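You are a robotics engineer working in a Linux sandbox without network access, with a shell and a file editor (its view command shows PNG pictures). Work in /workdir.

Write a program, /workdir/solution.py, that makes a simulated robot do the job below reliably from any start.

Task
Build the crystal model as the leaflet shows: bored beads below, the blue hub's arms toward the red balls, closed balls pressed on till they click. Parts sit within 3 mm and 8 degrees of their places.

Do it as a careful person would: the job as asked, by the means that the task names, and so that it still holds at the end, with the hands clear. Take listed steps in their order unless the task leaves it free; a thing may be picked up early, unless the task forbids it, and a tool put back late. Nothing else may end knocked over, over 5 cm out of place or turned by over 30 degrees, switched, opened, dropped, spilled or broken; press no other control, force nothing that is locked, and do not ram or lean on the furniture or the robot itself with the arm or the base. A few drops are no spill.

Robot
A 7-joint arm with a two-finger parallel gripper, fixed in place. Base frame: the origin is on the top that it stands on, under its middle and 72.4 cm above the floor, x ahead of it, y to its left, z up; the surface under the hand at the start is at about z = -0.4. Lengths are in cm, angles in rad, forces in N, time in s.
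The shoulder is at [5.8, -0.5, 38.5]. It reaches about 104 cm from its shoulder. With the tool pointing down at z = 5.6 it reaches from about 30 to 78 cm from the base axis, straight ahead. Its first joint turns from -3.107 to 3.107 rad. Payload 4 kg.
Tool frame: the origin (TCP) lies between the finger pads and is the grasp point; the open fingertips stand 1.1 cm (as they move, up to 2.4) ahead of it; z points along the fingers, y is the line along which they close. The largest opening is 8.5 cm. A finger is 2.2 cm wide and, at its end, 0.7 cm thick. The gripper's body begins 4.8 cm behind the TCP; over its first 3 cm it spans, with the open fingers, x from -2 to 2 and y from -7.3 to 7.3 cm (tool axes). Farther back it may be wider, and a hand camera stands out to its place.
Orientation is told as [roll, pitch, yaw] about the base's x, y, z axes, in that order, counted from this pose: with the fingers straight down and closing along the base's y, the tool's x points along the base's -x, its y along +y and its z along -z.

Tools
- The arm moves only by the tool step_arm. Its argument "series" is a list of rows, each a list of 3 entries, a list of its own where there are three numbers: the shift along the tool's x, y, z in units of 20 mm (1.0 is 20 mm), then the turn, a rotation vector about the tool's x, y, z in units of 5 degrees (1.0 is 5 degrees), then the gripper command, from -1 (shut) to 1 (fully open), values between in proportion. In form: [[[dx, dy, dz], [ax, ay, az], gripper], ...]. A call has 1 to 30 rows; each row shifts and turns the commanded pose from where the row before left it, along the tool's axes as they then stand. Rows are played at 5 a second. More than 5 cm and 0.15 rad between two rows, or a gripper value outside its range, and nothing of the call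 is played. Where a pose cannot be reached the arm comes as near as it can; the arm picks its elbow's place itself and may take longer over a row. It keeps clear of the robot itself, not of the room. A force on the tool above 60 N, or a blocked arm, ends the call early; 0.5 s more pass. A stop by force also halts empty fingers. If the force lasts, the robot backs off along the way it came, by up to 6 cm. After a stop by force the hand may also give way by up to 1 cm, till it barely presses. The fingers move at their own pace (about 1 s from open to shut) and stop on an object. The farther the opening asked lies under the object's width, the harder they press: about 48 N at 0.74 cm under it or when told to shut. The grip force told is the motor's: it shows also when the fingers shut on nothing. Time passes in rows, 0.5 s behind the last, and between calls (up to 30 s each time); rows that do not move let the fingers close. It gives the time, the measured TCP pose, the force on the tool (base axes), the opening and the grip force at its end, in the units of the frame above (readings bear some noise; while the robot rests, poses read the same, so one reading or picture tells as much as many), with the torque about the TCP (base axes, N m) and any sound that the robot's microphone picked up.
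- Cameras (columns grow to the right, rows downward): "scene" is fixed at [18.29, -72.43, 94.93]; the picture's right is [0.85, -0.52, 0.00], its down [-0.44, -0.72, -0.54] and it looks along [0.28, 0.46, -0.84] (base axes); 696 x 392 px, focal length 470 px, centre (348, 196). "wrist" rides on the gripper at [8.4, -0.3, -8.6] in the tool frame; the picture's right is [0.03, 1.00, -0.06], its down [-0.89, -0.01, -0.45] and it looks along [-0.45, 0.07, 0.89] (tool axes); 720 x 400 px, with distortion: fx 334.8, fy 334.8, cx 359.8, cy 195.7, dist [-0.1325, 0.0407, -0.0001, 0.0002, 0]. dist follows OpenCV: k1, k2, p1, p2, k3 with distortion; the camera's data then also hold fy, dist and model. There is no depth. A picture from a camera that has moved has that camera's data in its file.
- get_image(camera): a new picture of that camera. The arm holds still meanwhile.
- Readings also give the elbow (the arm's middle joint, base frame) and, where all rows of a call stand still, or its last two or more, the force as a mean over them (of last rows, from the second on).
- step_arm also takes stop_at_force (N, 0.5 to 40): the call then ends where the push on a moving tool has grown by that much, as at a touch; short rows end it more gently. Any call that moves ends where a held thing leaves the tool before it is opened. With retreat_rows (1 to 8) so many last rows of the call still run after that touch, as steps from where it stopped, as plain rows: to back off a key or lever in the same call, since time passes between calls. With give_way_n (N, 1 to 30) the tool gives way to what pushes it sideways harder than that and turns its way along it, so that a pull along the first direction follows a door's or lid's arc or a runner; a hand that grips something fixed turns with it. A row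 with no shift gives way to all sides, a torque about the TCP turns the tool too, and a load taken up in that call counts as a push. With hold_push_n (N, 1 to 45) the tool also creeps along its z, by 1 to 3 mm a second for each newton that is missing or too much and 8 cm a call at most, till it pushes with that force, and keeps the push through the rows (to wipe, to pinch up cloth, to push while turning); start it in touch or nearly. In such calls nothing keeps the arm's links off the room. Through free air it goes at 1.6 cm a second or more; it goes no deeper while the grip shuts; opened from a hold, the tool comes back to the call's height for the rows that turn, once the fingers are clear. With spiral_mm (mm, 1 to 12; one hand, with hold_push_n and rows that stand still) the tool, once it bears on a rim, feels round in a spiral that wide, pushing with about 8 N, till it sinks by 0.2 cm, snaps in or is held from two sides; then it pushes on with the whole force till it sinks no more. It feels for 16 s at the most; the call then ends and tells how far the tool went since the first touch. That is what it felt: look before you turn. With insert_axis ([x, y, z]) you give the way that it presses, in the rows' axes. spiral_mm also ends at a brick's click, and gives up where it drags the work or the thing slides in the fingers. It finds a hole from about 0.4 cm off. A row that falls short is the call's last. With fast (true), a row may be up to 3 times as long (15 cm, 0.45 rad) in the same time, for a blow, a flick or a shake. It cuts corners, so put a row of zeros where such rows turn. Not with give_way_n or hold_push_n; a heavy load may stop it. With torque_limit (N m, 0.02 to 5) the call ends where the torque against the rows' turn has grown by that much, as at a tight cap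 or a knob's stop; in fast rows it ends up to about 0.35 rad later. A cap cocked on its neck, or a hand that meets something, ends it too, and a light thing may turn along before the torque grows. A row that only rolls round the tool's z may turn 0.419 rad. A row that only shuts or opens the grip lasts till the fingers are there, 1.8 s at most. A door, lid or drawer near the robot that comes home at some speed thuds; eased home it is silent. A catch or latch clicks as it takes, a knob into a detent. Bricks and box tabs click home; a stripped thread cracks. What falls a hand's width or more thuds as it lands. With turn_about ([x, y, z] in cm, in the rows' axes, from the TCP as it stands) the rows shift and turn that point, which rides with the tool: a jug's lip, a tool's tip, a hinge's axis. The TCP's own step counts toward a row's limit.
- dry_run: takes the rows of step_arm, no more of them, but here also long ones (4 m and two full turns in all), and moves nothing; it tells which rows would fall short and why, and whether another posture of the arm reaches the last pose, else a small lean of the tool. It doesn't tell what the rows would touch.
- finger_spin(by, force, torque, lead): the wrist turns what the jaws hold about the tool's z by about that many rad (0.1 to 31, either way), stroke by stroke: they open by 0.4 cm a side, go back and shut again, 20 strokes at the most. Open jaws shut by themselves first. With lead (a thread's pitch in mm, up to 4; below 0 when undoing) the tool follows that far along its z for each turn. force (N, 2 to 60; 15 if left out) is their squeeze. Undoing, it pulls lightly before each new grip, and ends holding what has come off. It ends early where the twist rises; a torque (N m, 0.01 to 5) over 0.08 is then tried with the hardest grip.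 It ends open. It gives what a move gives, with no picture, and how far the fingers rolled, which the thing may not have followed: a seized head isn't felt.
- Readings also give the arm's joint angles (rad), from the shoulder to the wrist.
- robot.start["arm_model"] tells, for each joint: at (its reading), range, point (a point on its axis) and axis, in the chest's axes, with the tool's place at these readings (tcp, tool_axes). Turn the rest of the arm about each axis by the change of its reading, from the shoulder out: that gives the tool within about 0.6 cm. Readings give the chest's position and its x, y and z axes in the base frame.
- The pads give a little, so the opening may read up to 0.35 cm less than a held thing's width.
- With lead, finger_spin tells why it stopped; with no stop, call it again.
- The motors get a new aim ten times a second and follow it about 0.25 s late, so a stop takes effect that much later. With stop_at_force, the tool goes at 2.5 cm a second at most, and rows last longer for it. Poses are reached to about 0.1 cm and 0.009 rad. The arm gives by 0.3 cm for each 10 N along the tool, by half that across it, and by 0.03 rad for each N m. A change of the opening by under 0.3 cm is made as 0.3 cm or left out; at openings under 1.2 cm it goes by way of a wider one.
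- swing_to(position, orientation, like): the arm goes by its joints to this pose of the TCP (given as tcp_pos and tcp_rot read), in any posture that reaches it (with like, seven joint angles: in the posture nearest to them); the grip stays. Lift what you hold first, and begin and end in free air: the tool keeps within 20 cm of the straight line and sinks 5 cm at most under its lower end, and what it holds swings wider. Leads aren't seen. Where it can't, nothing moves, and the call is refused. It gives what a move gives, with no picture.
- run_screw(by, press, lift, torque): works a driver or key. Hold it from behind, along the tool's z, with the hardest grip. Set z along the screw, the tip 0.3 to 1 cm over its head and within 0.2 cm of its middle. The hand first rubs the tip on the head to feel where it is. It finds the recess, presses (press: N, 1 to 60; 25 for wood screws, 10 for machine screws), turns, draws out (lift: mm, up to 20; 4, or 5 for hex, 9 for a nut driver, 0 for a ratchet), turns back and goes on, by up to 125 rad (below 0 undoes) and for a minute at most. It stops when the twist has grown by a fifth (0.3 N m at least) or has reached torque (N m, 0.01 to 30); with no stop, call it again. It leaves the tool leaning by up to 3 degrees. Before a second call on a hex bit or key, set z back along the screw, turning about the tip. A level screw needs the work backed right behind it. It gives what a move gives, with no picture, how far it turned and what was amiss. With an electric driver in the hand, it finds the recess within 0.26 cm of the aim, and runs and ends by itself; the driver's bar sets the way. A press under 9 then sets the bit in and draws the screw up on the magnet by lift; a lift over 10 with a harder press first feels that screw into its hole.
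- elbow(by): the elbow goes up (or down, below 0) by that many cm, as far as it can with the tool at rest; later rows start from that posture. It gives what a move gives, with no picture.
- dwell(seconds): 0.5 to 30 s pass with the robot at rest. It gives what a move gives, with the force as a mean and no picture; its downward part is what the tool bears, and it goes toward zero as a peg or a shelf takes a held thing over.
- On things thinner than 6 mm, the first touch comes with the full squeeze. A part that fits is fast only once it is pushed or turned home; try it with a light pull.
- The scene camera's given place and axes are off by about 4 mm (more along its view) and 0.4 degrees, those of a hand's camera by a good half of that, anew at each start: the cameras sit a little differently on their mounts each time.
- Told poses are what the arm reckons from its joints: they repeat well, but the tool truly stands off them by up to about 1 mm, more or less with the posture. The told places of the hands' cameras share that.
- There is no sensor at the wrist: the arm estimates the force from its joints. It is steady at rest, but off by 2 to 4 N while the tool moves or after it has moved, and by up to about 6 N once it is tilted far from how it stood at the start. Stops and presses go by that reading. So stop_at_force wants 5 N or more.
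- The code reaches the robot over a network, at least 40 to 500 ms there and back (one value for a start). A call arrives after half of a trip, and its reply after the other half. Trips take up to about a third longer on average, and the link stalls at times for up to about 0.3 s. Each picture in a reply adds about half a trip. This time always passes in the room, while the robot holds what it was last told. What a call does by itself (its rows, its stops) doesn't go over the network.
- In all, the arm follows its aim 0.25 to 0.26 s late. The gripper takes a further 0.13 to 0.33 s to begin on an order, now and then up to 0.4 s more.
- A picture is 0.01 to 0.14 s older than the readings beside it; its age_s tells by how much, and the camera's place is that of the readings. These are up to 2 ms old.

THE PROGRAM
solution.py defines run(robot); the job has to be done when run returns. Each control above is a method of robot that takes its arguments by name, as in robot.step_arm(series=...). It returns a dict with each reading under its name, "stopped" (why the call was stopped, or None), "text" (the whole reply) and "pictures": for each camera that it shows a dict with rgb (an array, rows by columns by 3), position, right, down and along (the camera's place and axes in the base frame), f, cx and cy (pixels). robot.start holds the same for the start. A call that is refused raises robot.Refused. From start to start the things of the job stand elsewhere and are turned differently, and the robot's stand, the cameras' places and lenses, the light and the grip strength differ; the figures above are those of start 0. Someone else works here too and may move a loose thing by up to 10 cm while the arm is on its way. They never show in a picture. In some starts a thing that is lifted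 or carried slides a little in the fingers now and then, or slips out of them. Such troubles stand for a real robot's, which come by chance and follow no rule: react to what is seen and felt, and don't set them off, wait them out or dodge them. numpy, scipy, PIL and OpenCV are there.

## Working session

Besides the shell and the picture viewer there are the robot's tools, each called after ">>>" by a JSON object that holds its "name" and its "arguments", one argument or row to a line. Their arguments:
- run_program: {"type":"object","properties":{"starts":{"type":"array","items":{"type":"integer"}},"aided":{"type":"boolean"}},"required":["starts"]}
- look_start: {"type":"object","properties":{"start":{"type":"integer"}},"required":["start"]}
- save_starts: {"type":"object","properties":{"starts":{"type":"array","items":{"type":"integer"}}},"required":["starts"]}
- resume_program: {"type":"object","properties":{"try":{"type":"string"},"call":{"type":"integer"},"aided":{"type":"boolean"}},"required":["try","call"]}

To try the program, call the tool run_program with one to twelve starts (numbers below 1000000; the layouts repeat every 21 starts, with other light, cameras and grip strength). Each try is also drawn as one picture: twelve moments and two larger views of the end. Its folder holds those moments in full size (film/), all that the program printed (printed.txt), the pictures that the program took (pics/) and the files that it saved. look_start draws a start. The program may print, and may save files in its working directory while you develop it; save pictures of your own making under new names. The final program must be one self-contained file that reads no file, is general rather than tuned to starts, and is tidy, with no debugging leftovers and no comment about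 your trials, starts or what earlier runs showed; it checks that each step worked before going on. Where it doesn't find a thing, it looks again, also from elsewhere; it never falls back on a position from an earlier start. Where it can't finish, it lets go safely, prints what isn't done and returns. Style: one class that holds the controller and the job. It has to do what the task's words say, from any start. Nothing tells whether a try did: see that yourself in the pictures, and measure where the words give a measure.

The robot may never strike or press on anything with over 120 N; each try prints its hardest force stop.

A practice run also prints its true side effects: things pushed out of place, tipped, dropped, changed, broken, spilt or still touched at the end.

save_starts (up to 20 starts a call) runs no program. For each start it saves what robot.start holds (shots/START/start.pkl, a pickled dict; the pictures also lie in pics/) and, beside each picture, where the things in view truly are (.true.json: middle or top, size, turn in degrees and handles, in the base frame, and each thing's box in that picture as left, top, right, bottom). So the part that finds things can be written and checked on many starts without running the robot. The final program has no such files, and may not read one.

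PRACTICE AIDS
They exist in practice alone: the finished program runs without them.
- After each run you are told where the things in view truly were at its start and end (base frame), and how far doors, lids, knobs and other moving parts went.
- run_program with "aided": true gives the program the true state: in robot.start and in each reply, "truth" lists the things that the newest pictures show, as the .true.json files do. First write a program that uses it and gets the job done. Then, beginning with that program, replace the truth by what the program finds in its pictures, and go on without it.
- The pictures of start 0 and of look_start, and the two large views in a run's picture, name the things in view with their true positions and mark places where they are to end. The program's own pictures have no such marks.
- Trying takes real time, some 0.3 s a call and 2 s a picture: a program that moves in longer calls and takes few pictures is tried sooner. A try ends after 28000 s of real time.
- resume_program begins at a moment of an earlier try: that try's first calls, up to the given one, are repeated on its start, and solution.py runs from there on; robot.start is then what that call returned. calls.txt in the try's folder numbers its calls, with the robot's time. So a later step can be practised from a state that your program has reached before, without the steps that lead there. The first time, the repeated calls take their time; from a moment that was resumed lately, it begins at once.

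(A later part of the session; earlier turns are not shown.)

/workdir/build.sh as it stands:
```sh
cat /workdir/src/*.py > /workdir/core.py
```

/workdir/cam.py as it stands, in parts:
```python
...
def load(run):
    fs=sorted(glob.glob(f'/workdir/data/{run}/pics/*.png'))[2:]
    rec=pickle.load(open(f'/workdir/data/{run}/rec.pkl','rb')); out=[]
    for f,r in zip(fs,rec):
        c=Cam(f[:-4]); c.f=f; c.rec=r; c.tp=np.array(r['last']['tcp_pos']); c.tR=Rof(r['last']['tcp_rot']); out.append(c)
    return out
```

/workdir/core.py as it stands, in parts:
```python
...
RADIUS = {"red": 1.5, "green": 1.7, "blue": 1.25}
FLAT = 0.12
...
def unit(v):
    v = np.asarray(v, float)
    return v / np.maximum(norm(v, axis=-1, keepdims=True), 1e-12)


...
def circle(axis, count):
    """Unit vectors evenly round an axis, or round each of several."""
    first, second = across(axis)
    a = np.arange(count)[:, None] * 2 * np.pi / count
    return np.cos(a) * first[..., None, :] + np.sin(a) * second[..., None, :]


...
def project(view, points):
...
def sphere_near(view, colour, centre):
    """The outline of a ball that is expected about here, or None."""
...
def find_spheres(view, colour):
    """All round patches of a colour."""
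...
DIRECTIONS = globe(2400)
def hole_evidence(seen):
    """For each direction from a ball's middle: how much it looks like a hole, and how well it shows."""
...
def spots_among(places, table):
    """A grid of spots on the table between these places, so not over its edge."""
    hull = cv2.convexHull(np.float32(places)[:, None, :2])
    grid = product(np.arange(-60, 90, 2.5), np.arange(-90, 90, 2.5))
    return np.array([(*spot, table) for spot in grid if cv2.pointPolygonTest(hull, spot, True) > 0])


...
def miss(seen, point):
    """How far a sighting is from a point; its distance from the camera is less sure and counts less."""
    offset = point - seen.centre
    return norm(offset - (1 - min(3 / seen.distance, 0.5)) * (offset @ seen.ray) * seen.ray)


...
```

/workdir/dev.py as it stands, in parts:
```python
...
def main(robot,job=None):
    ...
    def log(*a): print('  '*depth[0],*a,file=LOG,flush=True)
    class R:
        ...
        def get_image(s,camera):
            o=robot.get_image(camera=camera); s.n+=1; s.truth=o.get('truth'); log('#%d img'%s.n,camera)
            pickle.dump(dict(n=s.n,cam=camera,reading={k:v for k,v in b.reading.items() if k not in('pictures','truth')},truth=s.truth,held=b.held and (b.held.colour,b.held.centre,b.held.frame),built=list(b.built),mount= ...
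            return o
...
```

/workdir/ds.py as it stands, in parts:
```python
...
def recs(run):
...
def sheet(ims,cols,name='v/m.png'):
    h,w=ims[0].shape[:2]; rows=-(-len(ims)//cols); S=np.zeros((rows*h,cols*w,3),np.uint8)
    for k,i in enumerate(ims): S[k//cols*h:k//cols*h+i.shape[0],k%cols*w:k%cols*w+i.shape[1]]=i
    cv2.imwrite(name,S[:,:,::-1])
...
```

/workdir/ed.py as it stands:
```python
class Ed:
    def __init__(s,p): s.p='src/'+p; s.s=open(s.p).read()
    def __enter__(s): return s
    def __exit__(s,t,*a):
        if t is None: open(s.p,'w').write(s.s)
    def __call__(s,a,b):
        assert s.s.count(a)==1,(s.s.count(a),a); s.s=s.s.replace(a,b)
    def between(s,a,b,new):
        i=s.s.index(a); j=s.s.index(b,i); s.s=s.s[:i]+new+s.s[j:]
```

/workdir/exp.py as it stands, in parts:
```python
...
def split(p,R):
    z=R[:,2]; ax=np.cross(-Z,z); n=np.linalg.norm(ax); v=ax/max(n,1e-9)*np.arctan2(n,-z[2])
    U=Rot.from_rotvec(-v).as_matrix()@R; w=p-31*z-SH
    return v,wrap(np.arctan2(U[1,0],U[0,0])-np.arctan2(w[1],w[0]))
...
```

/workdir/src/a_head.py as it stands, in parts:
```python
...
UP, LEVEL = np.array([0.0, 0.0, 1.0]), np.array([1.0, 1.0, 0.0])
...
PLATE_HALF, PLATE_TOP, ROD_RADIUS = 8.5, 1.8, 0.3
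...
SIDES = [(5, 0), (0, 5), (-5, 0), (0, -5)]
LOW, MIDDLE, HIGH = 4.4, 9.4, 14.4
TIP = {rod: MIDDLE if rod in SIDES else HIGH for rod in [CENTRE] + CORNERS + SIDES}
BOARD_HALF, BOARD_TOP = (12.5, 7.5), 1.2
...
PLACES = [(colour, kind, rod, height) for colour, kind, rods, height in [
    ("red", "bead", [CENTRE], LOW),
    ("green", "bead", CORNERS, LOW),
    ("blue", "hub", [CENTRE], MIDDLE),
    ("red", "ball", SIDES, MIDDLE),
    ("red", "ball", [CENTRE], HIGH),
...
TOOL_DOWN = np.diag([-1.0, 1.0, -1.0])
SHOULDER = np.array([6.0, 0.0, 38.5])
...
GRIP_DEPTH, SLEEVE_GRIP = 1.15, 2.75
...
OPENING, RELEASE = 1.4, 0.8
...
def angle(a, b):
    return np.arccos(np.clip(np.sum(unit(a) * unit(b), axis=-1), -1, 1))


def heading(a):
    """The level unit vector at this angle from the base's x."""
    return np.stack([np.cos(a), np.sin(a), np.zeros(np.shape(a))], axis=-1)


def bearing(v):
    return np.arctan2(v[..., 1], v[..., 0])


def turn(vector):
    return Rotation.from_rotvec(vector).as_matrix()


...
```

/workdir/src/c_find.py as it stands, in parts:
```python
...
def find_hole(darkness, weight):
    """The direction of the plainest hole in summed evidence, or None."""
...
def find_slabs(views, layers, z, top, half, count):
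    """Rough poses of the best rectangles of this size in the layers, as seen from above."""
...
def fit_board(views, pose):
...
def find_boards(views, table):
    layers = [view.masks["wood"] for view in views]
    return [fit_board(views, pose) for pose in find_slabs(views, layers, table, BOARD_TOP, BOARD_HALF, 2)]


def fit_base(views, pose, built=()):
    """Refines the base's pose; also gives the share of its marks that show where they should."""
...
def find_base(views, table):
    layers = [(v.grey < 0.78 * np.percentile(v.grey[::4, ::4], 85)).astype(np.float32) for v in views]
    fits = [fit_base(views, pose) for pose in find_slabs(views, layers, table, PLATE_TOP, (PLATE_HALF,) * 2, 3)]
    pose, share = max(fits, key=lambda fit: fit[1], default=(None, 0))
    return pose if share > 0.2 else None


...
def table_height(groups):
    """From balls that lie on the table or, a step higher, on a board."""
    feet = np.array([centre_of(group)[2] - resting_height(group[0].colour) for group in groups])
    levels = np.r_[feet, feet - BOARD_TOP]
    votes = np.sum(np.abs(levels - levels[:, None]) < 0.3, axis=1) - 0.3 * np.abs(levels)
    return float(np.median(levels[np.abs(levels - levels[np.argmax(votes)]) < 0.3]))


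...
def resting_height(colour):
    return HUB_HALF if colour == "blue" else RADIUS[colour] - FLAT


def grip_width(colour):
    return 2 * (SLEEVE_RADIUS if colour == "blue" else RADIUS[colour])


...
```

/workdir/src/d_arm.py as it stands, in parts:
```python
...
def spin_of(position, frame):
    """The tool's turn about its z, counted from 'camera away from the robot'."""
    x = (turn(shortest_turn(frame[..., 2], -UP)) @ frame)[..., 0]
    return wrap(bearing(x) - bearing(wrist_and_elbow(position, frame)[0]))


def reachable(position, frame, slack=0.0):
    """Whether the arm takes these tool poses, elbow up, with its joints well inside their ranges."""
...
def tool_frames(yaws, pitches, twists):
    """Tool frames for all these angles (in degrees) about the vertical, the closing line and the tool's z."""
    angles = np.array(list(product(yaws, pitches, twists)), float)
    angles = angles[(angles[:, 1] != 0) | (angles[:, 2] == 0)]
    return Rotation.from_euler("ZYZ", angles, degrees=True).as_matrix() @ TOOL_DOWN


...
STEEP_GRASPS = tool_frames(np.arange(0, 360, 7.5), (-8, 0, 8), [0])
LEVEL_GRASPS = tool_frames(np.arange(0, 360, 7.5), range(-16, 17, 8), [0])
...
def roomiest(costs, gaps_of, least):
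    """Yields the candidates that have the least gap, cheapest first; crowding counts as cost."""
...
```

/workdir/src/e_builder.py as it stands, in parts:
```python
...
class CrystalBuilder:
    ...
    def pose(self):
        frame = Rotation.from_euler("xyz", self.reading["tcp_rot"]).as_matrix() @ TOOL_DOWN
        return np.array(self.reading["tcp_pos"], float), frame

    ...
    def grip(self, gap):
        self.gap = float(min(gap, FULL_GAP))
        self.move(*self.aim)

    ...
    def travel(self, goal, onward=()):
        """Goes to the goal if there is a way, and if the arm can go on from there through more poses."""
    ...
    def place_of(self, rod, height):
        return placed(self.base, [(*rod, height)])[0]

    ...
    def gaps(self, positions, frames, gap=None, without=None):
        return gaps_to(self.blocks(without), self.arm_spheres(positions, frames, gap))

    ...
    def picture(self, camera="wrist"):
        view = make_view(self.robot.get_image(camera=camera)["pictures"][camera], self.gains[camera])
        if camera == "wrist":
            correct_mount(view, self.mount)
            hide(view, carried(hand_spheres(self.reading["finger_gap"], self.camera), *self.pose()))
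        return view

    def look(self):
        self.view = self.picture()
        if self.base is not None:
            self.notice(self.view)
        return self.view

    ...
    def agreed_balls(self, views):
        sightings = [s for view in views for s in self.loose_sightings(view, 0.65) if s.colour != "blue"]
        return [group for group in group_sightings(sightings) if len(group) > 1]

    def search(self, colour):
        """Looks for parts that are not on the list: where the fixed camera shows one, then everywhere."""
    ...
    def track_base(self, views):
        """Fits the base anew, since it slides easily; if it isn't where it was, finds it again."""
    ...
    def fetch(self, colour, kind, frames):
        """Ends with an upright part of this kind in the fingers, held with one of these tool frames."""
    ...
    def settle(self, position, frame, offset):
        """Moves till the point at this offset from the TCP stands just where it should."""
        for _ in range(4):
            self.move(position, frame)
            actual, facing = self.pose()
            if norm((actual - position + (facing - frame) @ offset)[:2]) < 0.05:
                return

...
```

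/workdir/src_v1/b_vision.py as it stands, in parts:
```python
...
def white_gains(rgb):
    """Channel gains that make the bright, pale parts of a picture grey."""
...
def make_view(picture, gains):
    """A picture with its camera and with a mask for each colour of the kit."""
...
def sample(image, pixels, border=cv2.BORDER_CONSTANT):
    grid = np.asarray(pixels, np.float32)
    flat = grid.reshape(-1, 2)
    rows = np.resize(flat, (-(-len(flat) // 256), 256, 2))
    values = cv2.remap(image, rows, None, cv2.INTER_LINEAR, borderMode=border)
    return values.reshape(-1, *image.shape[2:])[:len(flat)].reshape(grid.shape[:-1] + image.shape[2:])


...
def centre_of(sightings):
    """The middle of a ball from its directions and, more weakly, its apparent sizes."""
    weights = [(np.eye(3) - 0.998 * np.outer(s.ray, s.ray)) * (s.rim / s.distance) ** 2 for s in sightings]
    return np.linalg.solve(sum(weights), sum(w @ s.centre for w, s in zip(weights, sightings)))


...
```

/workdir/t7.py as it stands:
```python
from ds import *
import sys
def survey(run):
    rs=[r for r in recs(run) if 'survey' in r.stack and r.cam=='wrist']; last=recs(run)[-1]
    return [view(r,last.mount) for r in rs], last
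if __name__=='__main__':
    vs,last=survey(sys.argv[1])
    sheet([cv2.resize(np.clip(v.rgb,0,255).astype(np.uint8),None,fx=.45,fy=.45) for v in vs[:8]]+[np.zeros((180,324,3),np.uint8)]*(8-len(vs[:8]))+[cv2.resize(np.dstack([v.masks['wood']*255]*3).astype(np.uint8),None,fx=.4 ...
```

View /workdir/v/m.png

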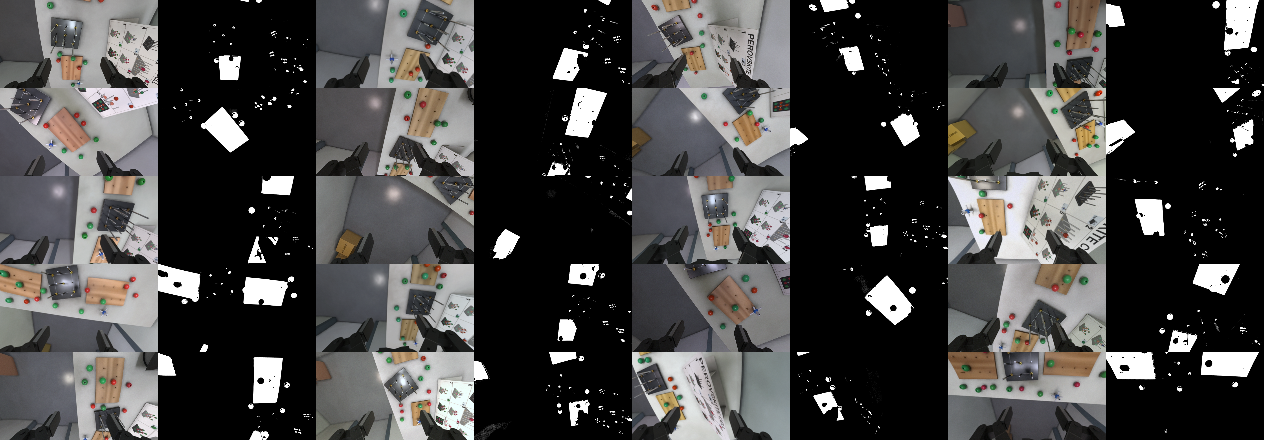

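```bash
cd /workdir && python - <<'E'
from ed import Ed
with Ed('b_vision.py') as r:
    r("""    masks = {
""","""    grey = np.sqrt(rgb @ np.float32([0.3, 0.55, 0.15]) + 5)
    shade = grey / np.percentile(grey[::4, ::4], 85)
    warmth = red - blue - np.percentile((red - blue)[shade > 0.85], 35)
    masks = {
""")
    r("""        "wood": (red > 0.06) & (red < 0.62) & (red - blue > 0.36) & (blue < -0.08),
""","""        "wood": (warmth > 0.15) & (red > 0) & (red < 0.62) & (shade > 0.5),
        "dark": shade < 0.78,
""")
    r("""Record(rgb=rgb, grey=np.sqrt(rgb @ np.float32([0.3, 0.55, 0.15]) + 5),
                  masks=""","""Record(rgb=rgb, grey=grey, masks=""")
with Ed('c_find.py') as r:
    r('''def find_slabs(views, layers, z, top, half, count):
    """Rough poses of the best rectangles of this size in the layers, as seen from above."""''','''def find_slabs(views, colour, z, top, half, count=5):
    """Rough poses of the plainest rectangles of this size and colour, as seen from above."""''')
    r("for view, layer in zip(views, layers):","for view in views:")
    r("total += shown * sample(layer, pixels)","total += shown * sample(view.masks[colour], pixels)")
    r.between("def find_boards(","\n\ndef fit_base",'''def find_boards(views, table, spots):
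    """The two peg boards, which lie among these spots."""
    poses = find_slabs(views, "wood", table, BOARD_TOP, BOARD_HALF)
    return [fit_board(views, pose) for pose in poses if norm(spots - pose[:3], axis=1).min() < 12][:2]
''')
    r.between("    layers = [(v.grey < 0.78","    pose, share = max(fits",'''    fits = [fit_base(views, pose) for pose in find_slabs(views, "dark", table, PLATE_TOP, (PLATE_HALF,) * 2)]
''')
with Ed('a_head.py') as r:
    r("STEADY_TILTS = [0.2, 1.77, 1.36]","STEADY_TILTS = [0.2, 1.28, 1.8]")
with Ed('d_arm.py') as r:
    r.between("STEEP_GRASPS","ALL_GRASPS","""YAWS, LEANS = np.arange(0, 360, 7.5), (0, -8, 8, -16, 16)
""")
    r("ALL_GRASPS = tool_frames(np.arange(0, 360, 7.5),","ALL_GRASPS = tool_frames(YAWS,")
with Ed('e_builder.py') as r:
    r("self.gains = {name: white_gains(np.asarray(p[\"rgb\"])) for name, p in pictures.items()}","self.gains = {name: [white_gains(picture)] for name, picture in pictures.items()}")
    r("""        view = make_view(self.robot.get_image(camera=camera)["pictures"][camera], self.gains[camera])
""","""        picture = self.robot.get_image(camera=camera)["pictures"][camera]
        if self.spots is None:
            self.gains[camera].append(white_gains(picture))
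        view = make_view(picture, np.median(self.gains[camera], axis=0))
""")
    r("""            self.table = table_height(self.agreed_balls(views))
""","""            groups = self.agreed_balls(views)
            self.table = table_height(groups)
""")
    r("self.boards = find_boards(views, self.table)","self.boards = find_boards(views, self.table, np.array([centre_of(group) for group in groups]))")
    r("""        for seen in sightings:
            known = any(""","""        for seen in (s for s in sightings if self.wanted(s.colour)):
            known = any(""")
    r("""    def forget(self, part):""","""    def wanted(self, colour):
        return sum(place[0] == colour for place in PLACES[len(self.built):])

    def forget(self, part):""")
    r("""        wanted = sum(place[0] == colour for place in PLACES[len(self.built):])
        parts =""","        parts =")
    r("len(parts) < wanted else","len(parts) < self.wanted(colour) else")
    r("return turn(1.9 * heading(bearing(part.centre - SHOULDER) - np.pi / 2))","return turn(1.75 * heading(bearing(part.centre - SHOULDER) + 2.4 * part.failures))")
    r.between("    def hover(","    def settle(",'''    def perches(self, place, frames, offset, openings):
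        """Yields tool poses, roomiest first, with a point of the tool high over a place and then at it."""
        positions = place - frames @ offset
        top = (self.base[2] + HIGH + 3 + (resting_height(self.held.colour) if self.held else 2) - place[2]) * UP
        costs = 0.03 * np.abs(spin_of(positions, frames) - spin_of(*self.aim)) + 8 * angle(frames[..., 2], -UP)
        costs[~(reachable(positions, frames) & reachable(positions + top, frames))] = np.inf

        def room(k):
            return np.min([self.gaps(positions[k] + z * UP, frames[k], gap)
                           for z, gap in product((0, 0.5, 2, 4, 6), openings)], axis=0)

        for k in roomiest(costs, room, 0.15):
            yield (positions[k] + top, frames[k]), (positions[k], frames[k])

    def hover(self, *perch):
        """Brings the hand high over a place between the rods; gives its frame and a picture from there."""
        for high, low in islice(self.perches(*perch), 12):
            if self.travel(high, [low]):
                view = self.look()
                self.track_base([view])
                return high[1], view
        raise RuntimeError("the hand does not fit over the rod")

''')
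    r("""            # A bead is let go where the rod's tip comes near the palm; it slides the rest of the way.
            height = TIP[rod] - held.centre[2] - 4.5
""","""            height = TIP[rod] - held.centre[2] - THROAT
""")
    r("""        frames = turn(np.radians(np.arange(0, 360, 15))[:, None] * UP) @ TOOL_DOWN
""","""        frames = tool_frames(YAWS[::2], LEANS, [0])
""")
    r("""        self.fetch(colour, kind, STEEP_GRASPS if rod in SIDES else LEVEL_GRASPS)
""","""        lowest = {"bead": TIP[rod] - GRIP_DEPTH - THROAT, "hub": height + SLEEVE_GRIP, "ball": height}[kind]
        leans, opening = LEANS[:3] if rod in SIDES else LEANS, grip_width(colour) + RELEASE
        fitting = [lean for lean in leans if any(self.perches(
            self.place_of(rod, lowest), tool_frames(range(0, 360, 4), [lean], [0]), GRIP_DEPTH * UP, [opening]))]
        self.fetch(colour, kind, tool_frames(YAWS, fitting or leans, [0]))
""")
    r("""        self.held = None
        self.grip(grip_width(colour) + RELEASE)
""","""        self.held = None
        self.grip(opening)
""")
with Ed('a_head.py') as r:
    r("""# How far the fingers stand off""","""# A bead is let go when its rod's tip is this far behind the TCP; it slides the rest of the way.
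THROAT = 4.5
# How far the fingers stand off""")
with Ed('b_vision.py') as r:
    r("def white_gains(rgb):","def white_gains(picture):")
    r("pixels = rgb[::3, ::3].reshape(-1, 3).astype(float) + 1","pixels = np.asarray(picture[\"rgb\"], float)[::3, ::3].reshape(-1, 3) + 1")
E
sh build.sh
sed -i 's/gains=b.gains,/gains={k:np.median(v,axis=0) for k,v in b.gains.items()},/; s/QUIET=.__init__/QUIET='"'"'wanted __init__/' dev.py
cat > t9.py <<'E'
from t7 import *
import re,time
for run in sorted(glob.glob('runs/01[2-9]*')+glob.glob('runs/0[2-9]*')):
    vs,last=survey(run); t=time.process_time()
    sp=np.array([t['centre'] for r in recs(run)[:8] for t in r.truth or [] if 'b' in t['name'] and 'board' not in t['name']])
    bs=K.find_boards(vs,last.table,sp); b=K.find_base(vs,last.table)
    old=[np.array(eval(x)) for x in re.findall(r'array\((\[.*?\])\)',re.search('boards.*',open(run+'/log.txt').read()).group(0))]
    print(run[5:],[round(float(min(norm(o[:2]-p[:2]) for o in old)),2) for p in bs],b is not None,'%.1f'%(time.process_time()-t),end='; ')
E
python t9.py
```

```text
012_start0 [0.05, 0.06] True 4.4; 012_start13 [0.2] True 3.1; 017_start10 [0.31, 0.43] True 3.3; 017_start3 [0.32, 0.31] True 3.8; 017_start6 [0.2, 0.17] True 3.8; 017_start7 [0.14, 0.25] True 3.4; 017_start9 [0.16, 0.17] True 2.9; 018_start13 [0.21] True 3.4; 018_start4 [0.19, 0.09] True 4.3; 018_start9 [0.12, 0.14] True 2.9; 019_start116 [0.08, 0.08] True 4.5; 019_start120 [0.32, 0.18] True 3.7; 019_start121 [0.44, 0.41] True 4.1; 019_start122 [0.42, 0.41] True 5.0; 019_start123 [54.56, 0.39] True 3.5; 019_start124 [0.28, 0.26] True 6.7; 019_start125 [0.39] True 3.0; 
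```

```bash
cd /workdir && cat > t10.py <<'E'
from ds import *
import sys
ims=[];info=[]
for run in sys.argv[1:]:
  for r in recs(run):
    if r.cam!='wrist' or 'inspect' not in r.stack: continue
    v=None
    for t in r.truth or []:
        if 'ball' in t['name'] and 55<t['tilt']<85:
            v=v or view(r); c=np.array(t['centre']); d=v.position-c
            if norm(d)>36 or K.angle(d,K.UP)<0.75 or K.angle(-d,v.axes[2])>0.15: continue
            s=K.sphere_near(v,t['name'].split()[0],c)
            if not s: continue
            dk,w=K.hole_evidence(s); sc=(dk*w/(w+0.01)); u,vv=K.project(v,c)
            im=cv2.resize(cv2.getRectSubPix(np.clip(v.rgb,0,255).astype(np.uint8),(64,64),(float(u),float(vv))),None,fx=2,fy=2)
            cv2.putText(im,'%d t%d %.2f'%(np.degrees(K.angle(d,K.UP)),t['tilt'],sc.max()),(2,12),0,.42,(0,0,255),1); ims.append(im)
sheet(ims[:50],10)
E
python t10.py runs/019_start122 runs/019_start116 runs/017_start6 runs/017_start3
```

```text
(no output)
```

View /workdir/v/m.png

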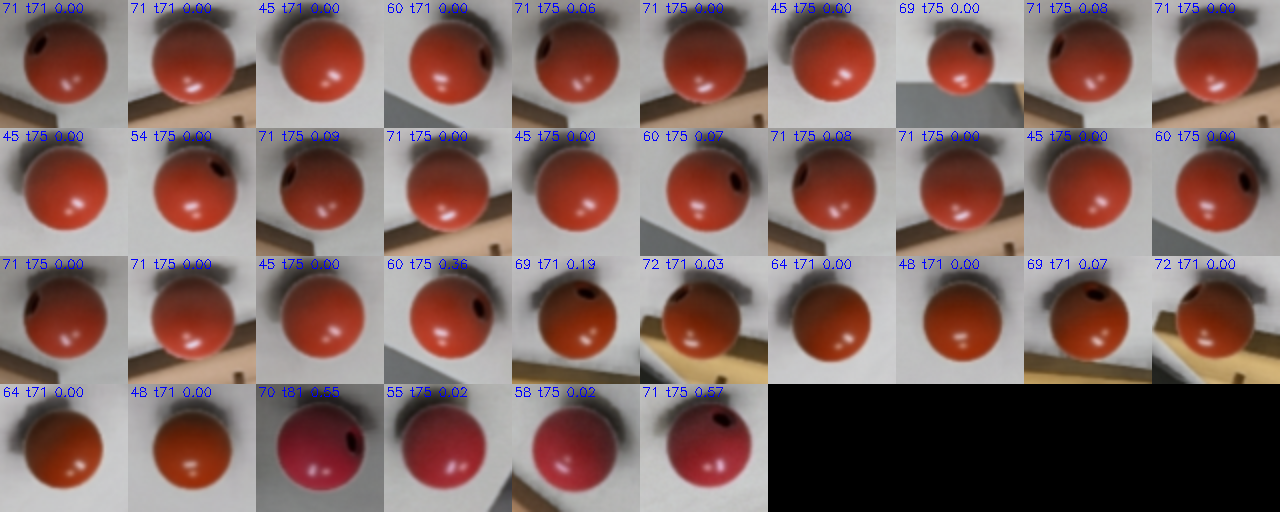

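```bash
cd /workdir && cat > t9b.py <<'E'
from t7 import *
ims=[]
for run in ['019_start121','019_start124','018_start13','019_start125']:
    vs,last=survey('runs/'+run)
    ps=K.find_slabs(vs,'wood',last.table,K.BOARD_TOP,K.BOARD_HALF)
    print(run,[K.fit_board(vs,p) for p in ps])
    if '3' in run[-1] or '5' in run[-1]:
        ims+=[cv2.resize(np.clip(v.rgb,0,255).astype(np.uint8),None,fx=.22,fy=.22) for v in vs[:7]]+[cv2.resize(np.dstack([v.masks['wood']*255]*3).astype(np.uint8),None,fx=.22,fy=.22) for v in vs[:7]]
sheet(ims,7)
E
python t9b.py
cat > mkholes.py <<'E'
from ds import *
from multiprocessing import Pool
def job(run):
    out=[]
    for r in recs(run):
        if r.cam!='wrist' or r.base is None: continue
        v=view(r)
        for col in ('red','green'):
            ts=[t for t in r.truth or [] if col in t['name'] and t['centre'][2]<r.table+3.5]
            if not ts: continue
            for s in K.find_spheres(v,col):
                t=min(ts,key=lambda t:K.miss(s,np.array(t['centre'])))
                if s.rim<0.4 or K.miss(s,np.array(t['centre']))>1.2: continue
                u=np.round(K.project(v,s.centre)).astype(int); h=int(s.size*1.9+6); x0,y0=max(u[0]-h,0),max(u[1]-h,0); sl=np.s_[y0:u[1]+h,x0:u[0]+h]
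                if v.rgb[sl].size==0: continue
                m=v.matrix.copy(); m[:2,2]-=(x0,y0)
                s.view=K.Record(rgb=v.rgb[sl].copy(),free=v.free[sl].copy(),masks={col:v.masks[col][sl].copy()},f=v.f,matrix=m,dist=v.dist,position=v.position,axes=v.axes)
                s.t=t; s.run=run; s.n=r.n; out.append(s)
    return out
if __name__=='__main__':
    with Pool(4) as p: D=sum(p.map(job,sorted(glob.glob('runs/01[2-9]*'))),[])
    pickle.dump(D,open('data/holes.pkl','wb')); print(len(D))
E
nproc; time python mkholes.py
```

```text
019_start121 [array([ 11.85, -23.88,  -0.87,  -0.03]), array([ 62.08, -25.67,  -0.87,   3.01]), array([ 11.73, -69.43,  -0.87,   2.89])]
019_start124 [array([ 24.84, -17.82,  -0.75,   0.07]), array([75.52, -5.6 , -0.75, -0.02])]
018_start13 [array([ 25.17, -16.59,  -0.31,   0.23]), array([77.45, -0.57, -0.31,  0.16]), array([ 38.21, -63.89,  -0.31,   1.66]), array([ 38.56, -93.96,  -0.31,   1.94])]
019_start125 [array([ 69.22, -15.73,  -0.83,   0.15]), array([ 17.01, -23.14,  -0.83,   0.16]), array([ 28.77, -70.73,  -0.83,  -0.02]), array([  7.21, -87.41,  -0.83,   2.03])]
2
4790
real	2m14.879s
user	4m13.448s
sys	0m4.671s
```

View /workdir/v/m.png

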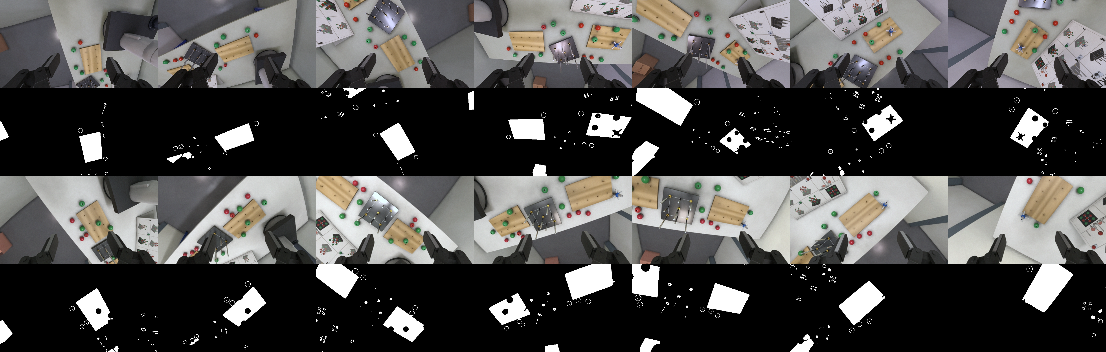

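```bash
cd /workdir && python - <<'E'
from ed import Ed
with Ed('c_find.py') as r:
    r("axis=1).min() < 12][:2]","axis=1).min() < 15][:2]")
with Ed('e_builder.py') as r:
    r("np.array([centre_of(group) for group in groups]))","spots_among(list(map(centre_of, groups)), self.table))")
E
sh build.sh
cat > t11.py <<'E'
from ds import *
from core import DIRECTIONS,circle,unit,project,sample,RADIUS
D=pickle.load(open('data/holes.pkl','rb'))
neg=[s for s in D if 'ball' in s.t['name'] and s.t['tilt']<15]
pos=[s for s in D if 'ball' in s.t['name'] and 55<s.t['tilt']<85]
top=[s for s in D if 'bead' in s.t['name'] and s.t['tilt']%180<10][::3]
def ev(seen,depth=.25,mr=.2,rr=.72,lax=None,show=-.25,k=3,cut=.3,fr=-.35,share=.8):
    view, radius = seen.view, RADIUS[seen.colour]
    front = DIRECTIONS @ seen.ray < fr
    aims = DIRECTIONS[front]
    mouth = (radius - depth) * aims[:, None] + mr * circle(aims, 6)
    ring = unit(aims[:, None] * radius + rr * circle(aims, 12))
    c=0 if seen.colour == "red" else 1
    pixels = project(view, seen.centre + radius * ring)
    shown = ring @ seen.ray < show
    col=sample(view.rgb,pixels)
    around = np.sort(np.where(shown, col[...,c], 999), axis=1)[:, :k].mean(axis=1)
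    ok=sample(view.masks[seen.colour], pixels) > 0.5 if lax is None else col[...,c]>lax[c]*col[...,1-c]
    clear = np.mean(ok | ~shown, axis=1) > share
    darkness, weight = np.zeros((2, len(DIRECTIONS)))
    darkness[front] = 1 - sample(view.rgb, project(view, seen.centre + mouth))[...,c].mean(axis=1) / (around + 1)
    weight[front] = clear * (min(seen.size, 25) / 25 * (-aims @ seen.ray - cut)) ** 2
    return np.clip(darkness, 0, 1), weight
def sc(S,**kw):
    o=[]
    for s in S:
        d,w=ev(s,**kw); o.append((d*w/(w+.01)).max())
    return np.array(o)
if __name__=='__main__':
  print(len(neg),len(pos),len(top))
  for kw in [{},dict(depth=.1),dict(lax=(1.4,1.15)),dict(depth=.1,lax=(1.4,1.15)),dict(depth=.1,mr=.15,lax=(1.4,1.15)),dict(depth=.05,mr=.15,lax=(1.4,1.15)),dict(depth=.1,mr=.15,rr=.85,lax=(1.4,1.15))]:
    n,p,t=sc(neg[::2],**kw),sc(pos,**kw),sc(top,**kw)
    print(kw,'neg',np.sort(n)[-5:],'pos',[(p>x).sum() for x in (.15,.2,.3)],'top',np.percentile(t,[5,20,50]))
E
time python t11.py | sed 's/np.int64//g'
```

```text
3864 200 144
{} neg [0.09 0.1  0.1  0.15 0.38] pos [(14), (12), (8)] top [0.01 0.25 0.59]
{'depth': 0.1} neg [0.55 0.55 0.56 0.6  0.63] pos [(21), (18), (9)] top [0.04 0.3  0.57]
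{'lax': (1.4, 1.15)} neg [0.19 0.21 0.24 0.26 0.38] pos [(45), (36), (21)] top [0.03 0.25 0.59]
{'depth': 0.1, 'lax': (1.4, 1.15)} neg [0.6  0.62 0.63 0.63 0.63] pos [(64), (62), (34)] top [0.06 0.3  0.57]
{'depth': 0.1, 'mr': 0.15, 'lax': (1.4, 1.15)} neg [0.63 0.67 0.68 0.69 0.74] pos [(64), (62), (45)] top [0.07 0.36 0.64]
{'depth': 0.05, 'mr': 0.15, 'lax': (1.4, 1.15)} neg [0.73 0.75 0.75 0.76 0.78] pos [(71), (65), (49)] top [0.07 0.37 0.64]
{'depth': 0.1, 'mr': 0.15, 'rr': 0.85, 'lax': (1.4, 1.15)} neg [0.77 0.78 0.8  0.83 0.84] pos [(78), (64), (52)] top [0.1  0.34 0.64]
real	0m24.980s
user	0m24.818s
sys	0m0.287s
```

```bash
cd /workdir && cat > t12.py <<'E'
from t11 import *
def show(S,n,rev=1,**kw):
    v=sc(S,**kw); ims=[]
    for i in np.argsort(-v*rev)[:n]:
        s=S[i]; d,w=ev(s,**kw); a=DIRECTIONS[np.argmax(d*w/(w+.01))]; u=project(s.view,s.centre); z=40/s.size
        M=np.array([[z,0,53-z*u[0]],[0,z,53-z*u[1]]]); im=cv2.warpAffine(np.clip(s.view.rgb,0,255).astype(np.uint8),M,(106,106))
        p=M@[*project(s.view,s.centre+a*RADIUS[s.colour]),1]; cv2.circle(im,(int(p[0]),int(p[1])),2,(255,255,0),1)
        cv2.putText(im,'%.2f c%.2f'%(v[i],-a@s.ray),(2,12),0,.42,(0,0,255),1); ims.append(im)
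    return ims
if __name__=='__main__':
    kw=dict(depth=.1,mr=.15,lax=(1.4,1.15))
    sheet(show(neg,24,**kw)+show(top,12,-1,**kw),12)
E
python t12.py
```

```text
(no output)
```

View /workdir/v/m.png

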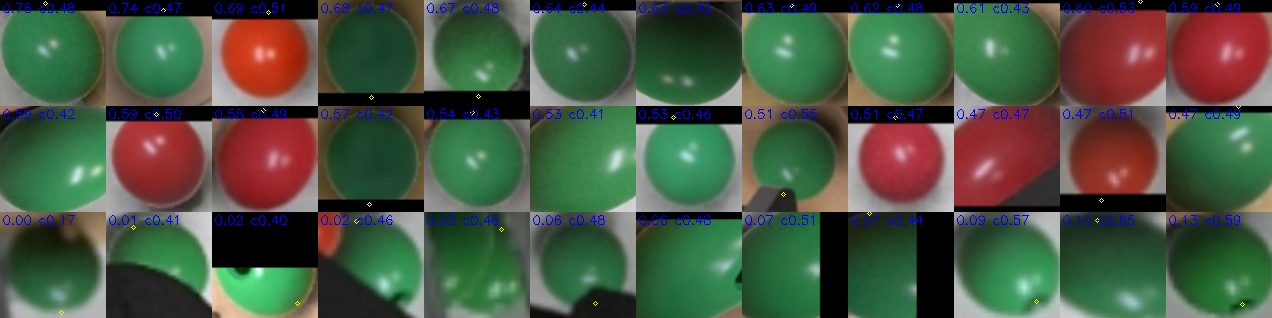

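```bash
cd /workdir && python - <<'E'
s=open('t11.py').read()
s=s.replace("axis=1) > share\n","axis=1) > share\n    clear &= (sample(view.free, pixels) > 0.99).all(axis=1)\n")
s=s[:s.index("  for kw in")]+'''  L=(1.4,1.15)
  for kw in [dict(depth=.1,mr=.15,lax=L),dict(depth=.15,mr=.15,lax=L),dict(depth=.1,mr=.15,lax=(1.25,1.1)),dict(depth=.1,mr=.15,rr=.85,lax=L),dict(depth=.1,mr=.15,lax=L,cut=.22,fr=-.3),dict(depth=.1,mr=.15,lax=L,k=2)]:
    n,p,t=sc(neg,**kw),sc(pos,**kw),sc(top,**kw)
    print(kw,'neg',np.sort(n)[-7:],'pos',[int((p>x).sum()) for x in (.15,.2,.3)],'top',np.percentile(t,[5,20,50]))
'''
open('t11.py','w').write(s)
E
python t11.py; python t12.py
```

```text
3864 200 144
{'depth': 0.1, 'mr': 0.15, 'lax': (1.4, 1.15)} neg [0.23 0.23 0.24 0.24 0.25 0.28 0.32] pos [63, 61, 44] top [0.06 0.31 0.63]
{'depth': 0.15, 'mr': 0.15, 'lax': (1.4, 1.15)} neg [0.21 0.21 0.21 0.21 0.23 0.27 0.32] pos [61, 56, 39] top [0.04 0.31 0.64]
{'depth': 0.1, 'mr': 0.15, 'lax': (1.25, 1.1)} neg [0.23 0.23 0.24 0.25 0.27 0.28 0.36] pos [63, 61, 46] top [0.06 0.31 0.63]
{'depth': 0.1, 'mr': 0.15, 'rr': 0.85, 'lax': (1.4, 1.15)} neg [0.28 0.28 0.28 0.3  0.31 0.33 0.4 ] pos [74, 61, 49] top [0.08 0.31 0.64]
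{'depth': 0.1, 'mr': 0.15, 'lax': (1.4, 1.15), 'cut': 0.22, 'fr': -0.3} neg [0.27 0.27 0.27 0.29 0.29 0.3  0.34] pos [73, 67, 56] top [0.08 0.35 0.64]
{'depth': 0.1, 'mr': 0.15, 'lax': (1.4, 1.15), 'k': 2} neg [0.21 0.21 0.21 0.22 0.23 0.24 0.32] pos [63, 61, 42] top [0.05 0.31 0.63]
```

View /workdir/v/m.png

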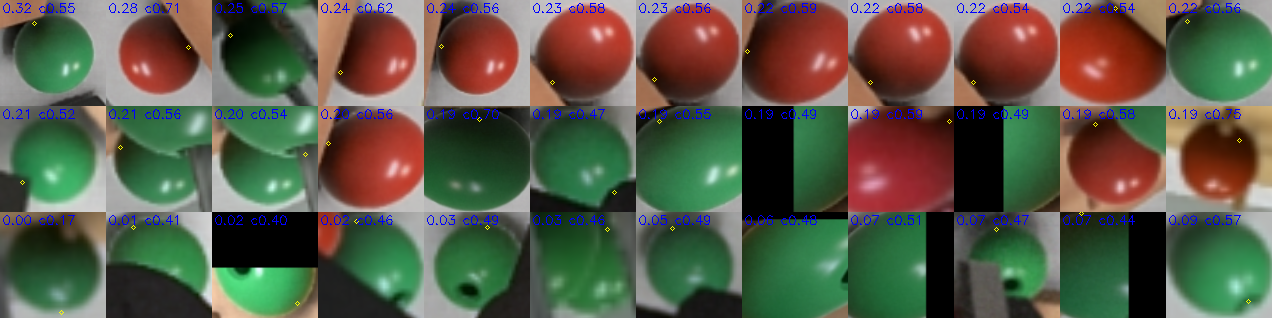

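```bash
cd /workdir && cat > t13.py <<'E'
from t11 import *
L=(1.4,1.15)
for rr,depth in [(.55,.1),(.62,.1),(.72,.1),(.62,.05)]:
    E=[[ev(s,depth=depth,mr=.13,lax=L,rr=rr,cut=.22,fr=-.3,k=2) for s in S] for S in (neg,pos,top)]
    for off in (0,.15,.25):
        n,p,t=[np.array([(np.clip((d-off)/(1-off),0,1)*w/(w+.01)).max() for d,w in e]) for e in E]
        th=np.sort(n)[-3]*1.3
        print(rr,depth,off,'neg',np.sort(n)[[-20,-10,-5,-3,-2,-1]],'th %.2f'%th,'pos',int((p>th).sum()),int((p>.2).sum()),'top %.2f %.2f'%((t>th).mean(),(t>.2).mean()))
E
python t13.py
```

```text
0.55 0.1 0 neg [0.14 0.17 0.18 0.21 0.23 0.24] th 0.27 pos 51 63 top 0.86 0.89
0.55 0.1 0.15 neg [0.04 0.07 0.09 0.17 0.18 0.18] th 0.22 pos 49 52 top 0.84 0.85
0.55 0.1 0.25 neg [0.   0.02 0.05 0.12 0.13 0.14] th 0.16 pos 50 43 top 0.83 0.82
0.62 0.1 0 neg [0.18 0.2  0.22 0.25 0.25 0.26] th 0.32 pos 48 67 top 0.85 0.90
0.62 0.1 0.15 neg [0.08 0.12 0.15 0.19 0.2  0.21] th 0.25 pos 51 57 top 0.83 0.86
0.62 0.1 0.25 neg [0.01 0.06 0.12 0.15 0.15 0.16] th 0.19 pos 53 52 top 0.83 0.83
0.72 0.1 0 neg [0.22 0.25 0.26 0.27 0.3  0.34] th 0.35 pos 48 67 top 0.82 0.90
0.72 0.1 0.15 neg [0.13 0.18 0.21 0.23 0.24 0.25] th 0.30 pos 48 60 top 0.81 0.85
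0.72 0.1 0.25 neg [0.05 0.14 0.15 0.17 0.19 0.23] th 0.22 pos 52 55 top 0.81 0.82
0.62 0.05 0 neg [0.2  0.22 0.25 0.27 0.28 0.42] th 0.36 pos 41 69 top 0.81 0.90
0.62 0.05 0.15 neg [0.1  0.15 0.22 0.23 0.24 0.4 ] th 0.30 pos 40 60 top 0.80 0.86
0.62 0.05 0.25 neg [0.04 0.1  0.18 0.2  0.2  0.37] th 0.26 pos 32 50 top 0.79 0.83
```

```bash
cd /workdir && python - <<'E'
from ed import Ed
with Ed('c_find.py') as r:
    r.between("    view, radius = seen.view, RADIUS[seen.colour]\n    front","\n\ndef find_hole",'''    view, radius, channel = seen.view, RADIUS[seen.colour], 0 if seen.colour == "red" else 1
    front = DIRECTIONS @ seen.ray < -0.3
    aims = DIRECTIONS[front]
    mouth = (radius - FLAT) * aims[:, None] + 0.13 * circle(aims, 6)
    ring = unit(aims[:, None] * radius + 0.58 * circle(aims, 12))
    pixels, shown = project(view, seen.centre + radius * ring), ring @ seen.ray < -0.25
    skin = sample(view.rgb, pixels)
    around = np.sort(np.where(shown, skin[..., channel], 999), axis=1)[:, :2].mean(axis=1)
    inside = sample(view.rgb, project(view, seen.centre + mouth))[..., channel].mean(axis=1)
    coloured = skin[..., channel] > (1.4, 1.15)[channel] * skin[..., 1 - channel]
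    clear = (np.mean(coloured | ~shown, axis=1) > 0.8) & (sample(view.free, pixels) > 0.99).all(axis=1)
    darkness, weight = np.zeros((2, len(DIRECTIONS)))
    darkness[front] = np.maximum(1 - inside / (0.85 * around + 1), 0)
    weight[front] = clear * (min(seen.size, 25) / 25 * (-aims @ seen.ray - 0.22)) ** 2
    return darkness, weight
''')
E
sh build.sh; cat > t14.py <<'E'
from t11 import *
def f(s):
    d,w=K.hole_evidence(s); return K.find_hole(d*w,w)
print(sum(f(s) is not None for s in neg))
e=[(np.degrees(K.angle(h,-K.UP))-s.t['tilt']) for s in pos if (h:=f(s)) is not None]; print(len(e),np.percentile(e,[0,10,50,90,100]))
e=[(np.degrees(K.angle(h,K.UP))) for s in top if (h:=f(s)) is not None]; print(len(e),np.percentile(e,[50,90,97,100]))
E
python t14.py; rm -rf runs/012* runs/017* runs/018*
```

```text
1
54 [-1.9   1.87  4.27  6.42  9.13]
124 [5.5  7.37 8.28 9.4 ]
```

>>> {"name": "run_program", "arguments": {
  "starts": [123],
  "aided": true
}}

```text
start 123: the program ran to its end; ended at 763 s after 521 calls; force stops 0; side effects: none; picture: runs/020_start123/film.png
truly, at the start (base frame, cm): crystal model base middle [38.5, -5.0, 7.0], turned -47.0 degrees; green bead middle [43.0, 17.5, 2.5], turned -179.0 degrees; green bead middle [20.5, -28.2, 1.3], turned 90.0 degrees; green bead middle [9.3, -34.2, 2.5], turned 63.0 degrees; green bead middle [28.6, 13.4, 1.3], turned 171.0 degrees; red bead middle [24.5, 3.0, 1.1], turned 38.0 degrees; blue hub middle [42.4, 30.4, 4.6], turned 69.0 degrees; green ball middle [55.0, 27.7, 2.6], turned -155.0 degrees; green ball middle [6.1, -14.9, 1.4], turned 117.0 degrees; green ball middle [63.9, 23.4, 1.4], turned 135.0 degrees; green ball middle [12.9, -28.5, 2.6], turned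 -83.0 degrees; red ball middle [17.5, -5.1, 1.2], turned 31.0 degrees; red ball middle [34.2, -18.6, 1.2], turned -164.0 degrees; red ball middle [60.4, 34.2, 1.2], turned 128.0 degrees; red ball middle [15.4, -18.7, 2.4], turned 143.0 degrees; red ball middle [57.0, 12.4, 1.2], turned -61.0 degrees
truly, at the end (base frame, cm): crystal model base middle [38.5, -4.9, 7.0], turned -47.0 degrees; green bead middle [31.4, -4.7, 4.2], turned 155.0 degrees; green bead middle [38.2, -12.0, 4.2], turned 95.0 degrees; green bead middle [45.5, -5.2, 4.2], turned 149.0 degrees; green bead middle [38.7, 2.1, 4.2], turned 168.0 degrees; red bead middle [38.5, -5.0, 4.2], turned 17.0 degrees; blue hub middle [38.4, -5.0, 9.1], turned 43.0 degrees; green ball middle [31.4, -4.7, 14.2], turned 163.0 degrees; green ball middle [45.6, -5.2, 14.2], turned 157.0 degrees; green ball middle [38.2, -12.0, 14.2], turned 88.0 degrees; green ball middle [38.7, 2.1, 14.2], turned -5.0 degrees; red ball middle [41.9, -8.6, 9.2], turned 64.0 degrees; red ball middle [42.2, -1.5, 9.2], turned -99.0 degrees; red ball middle [34.8, -8.4, 9.2], turned 113.0 degrees; red ball middle [38.5, -4.9, 14.2], turned 178.0 degrees; red ball middle [35.1, -1.3, 9.2], turned -92.0 degrees
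The model is built.
```

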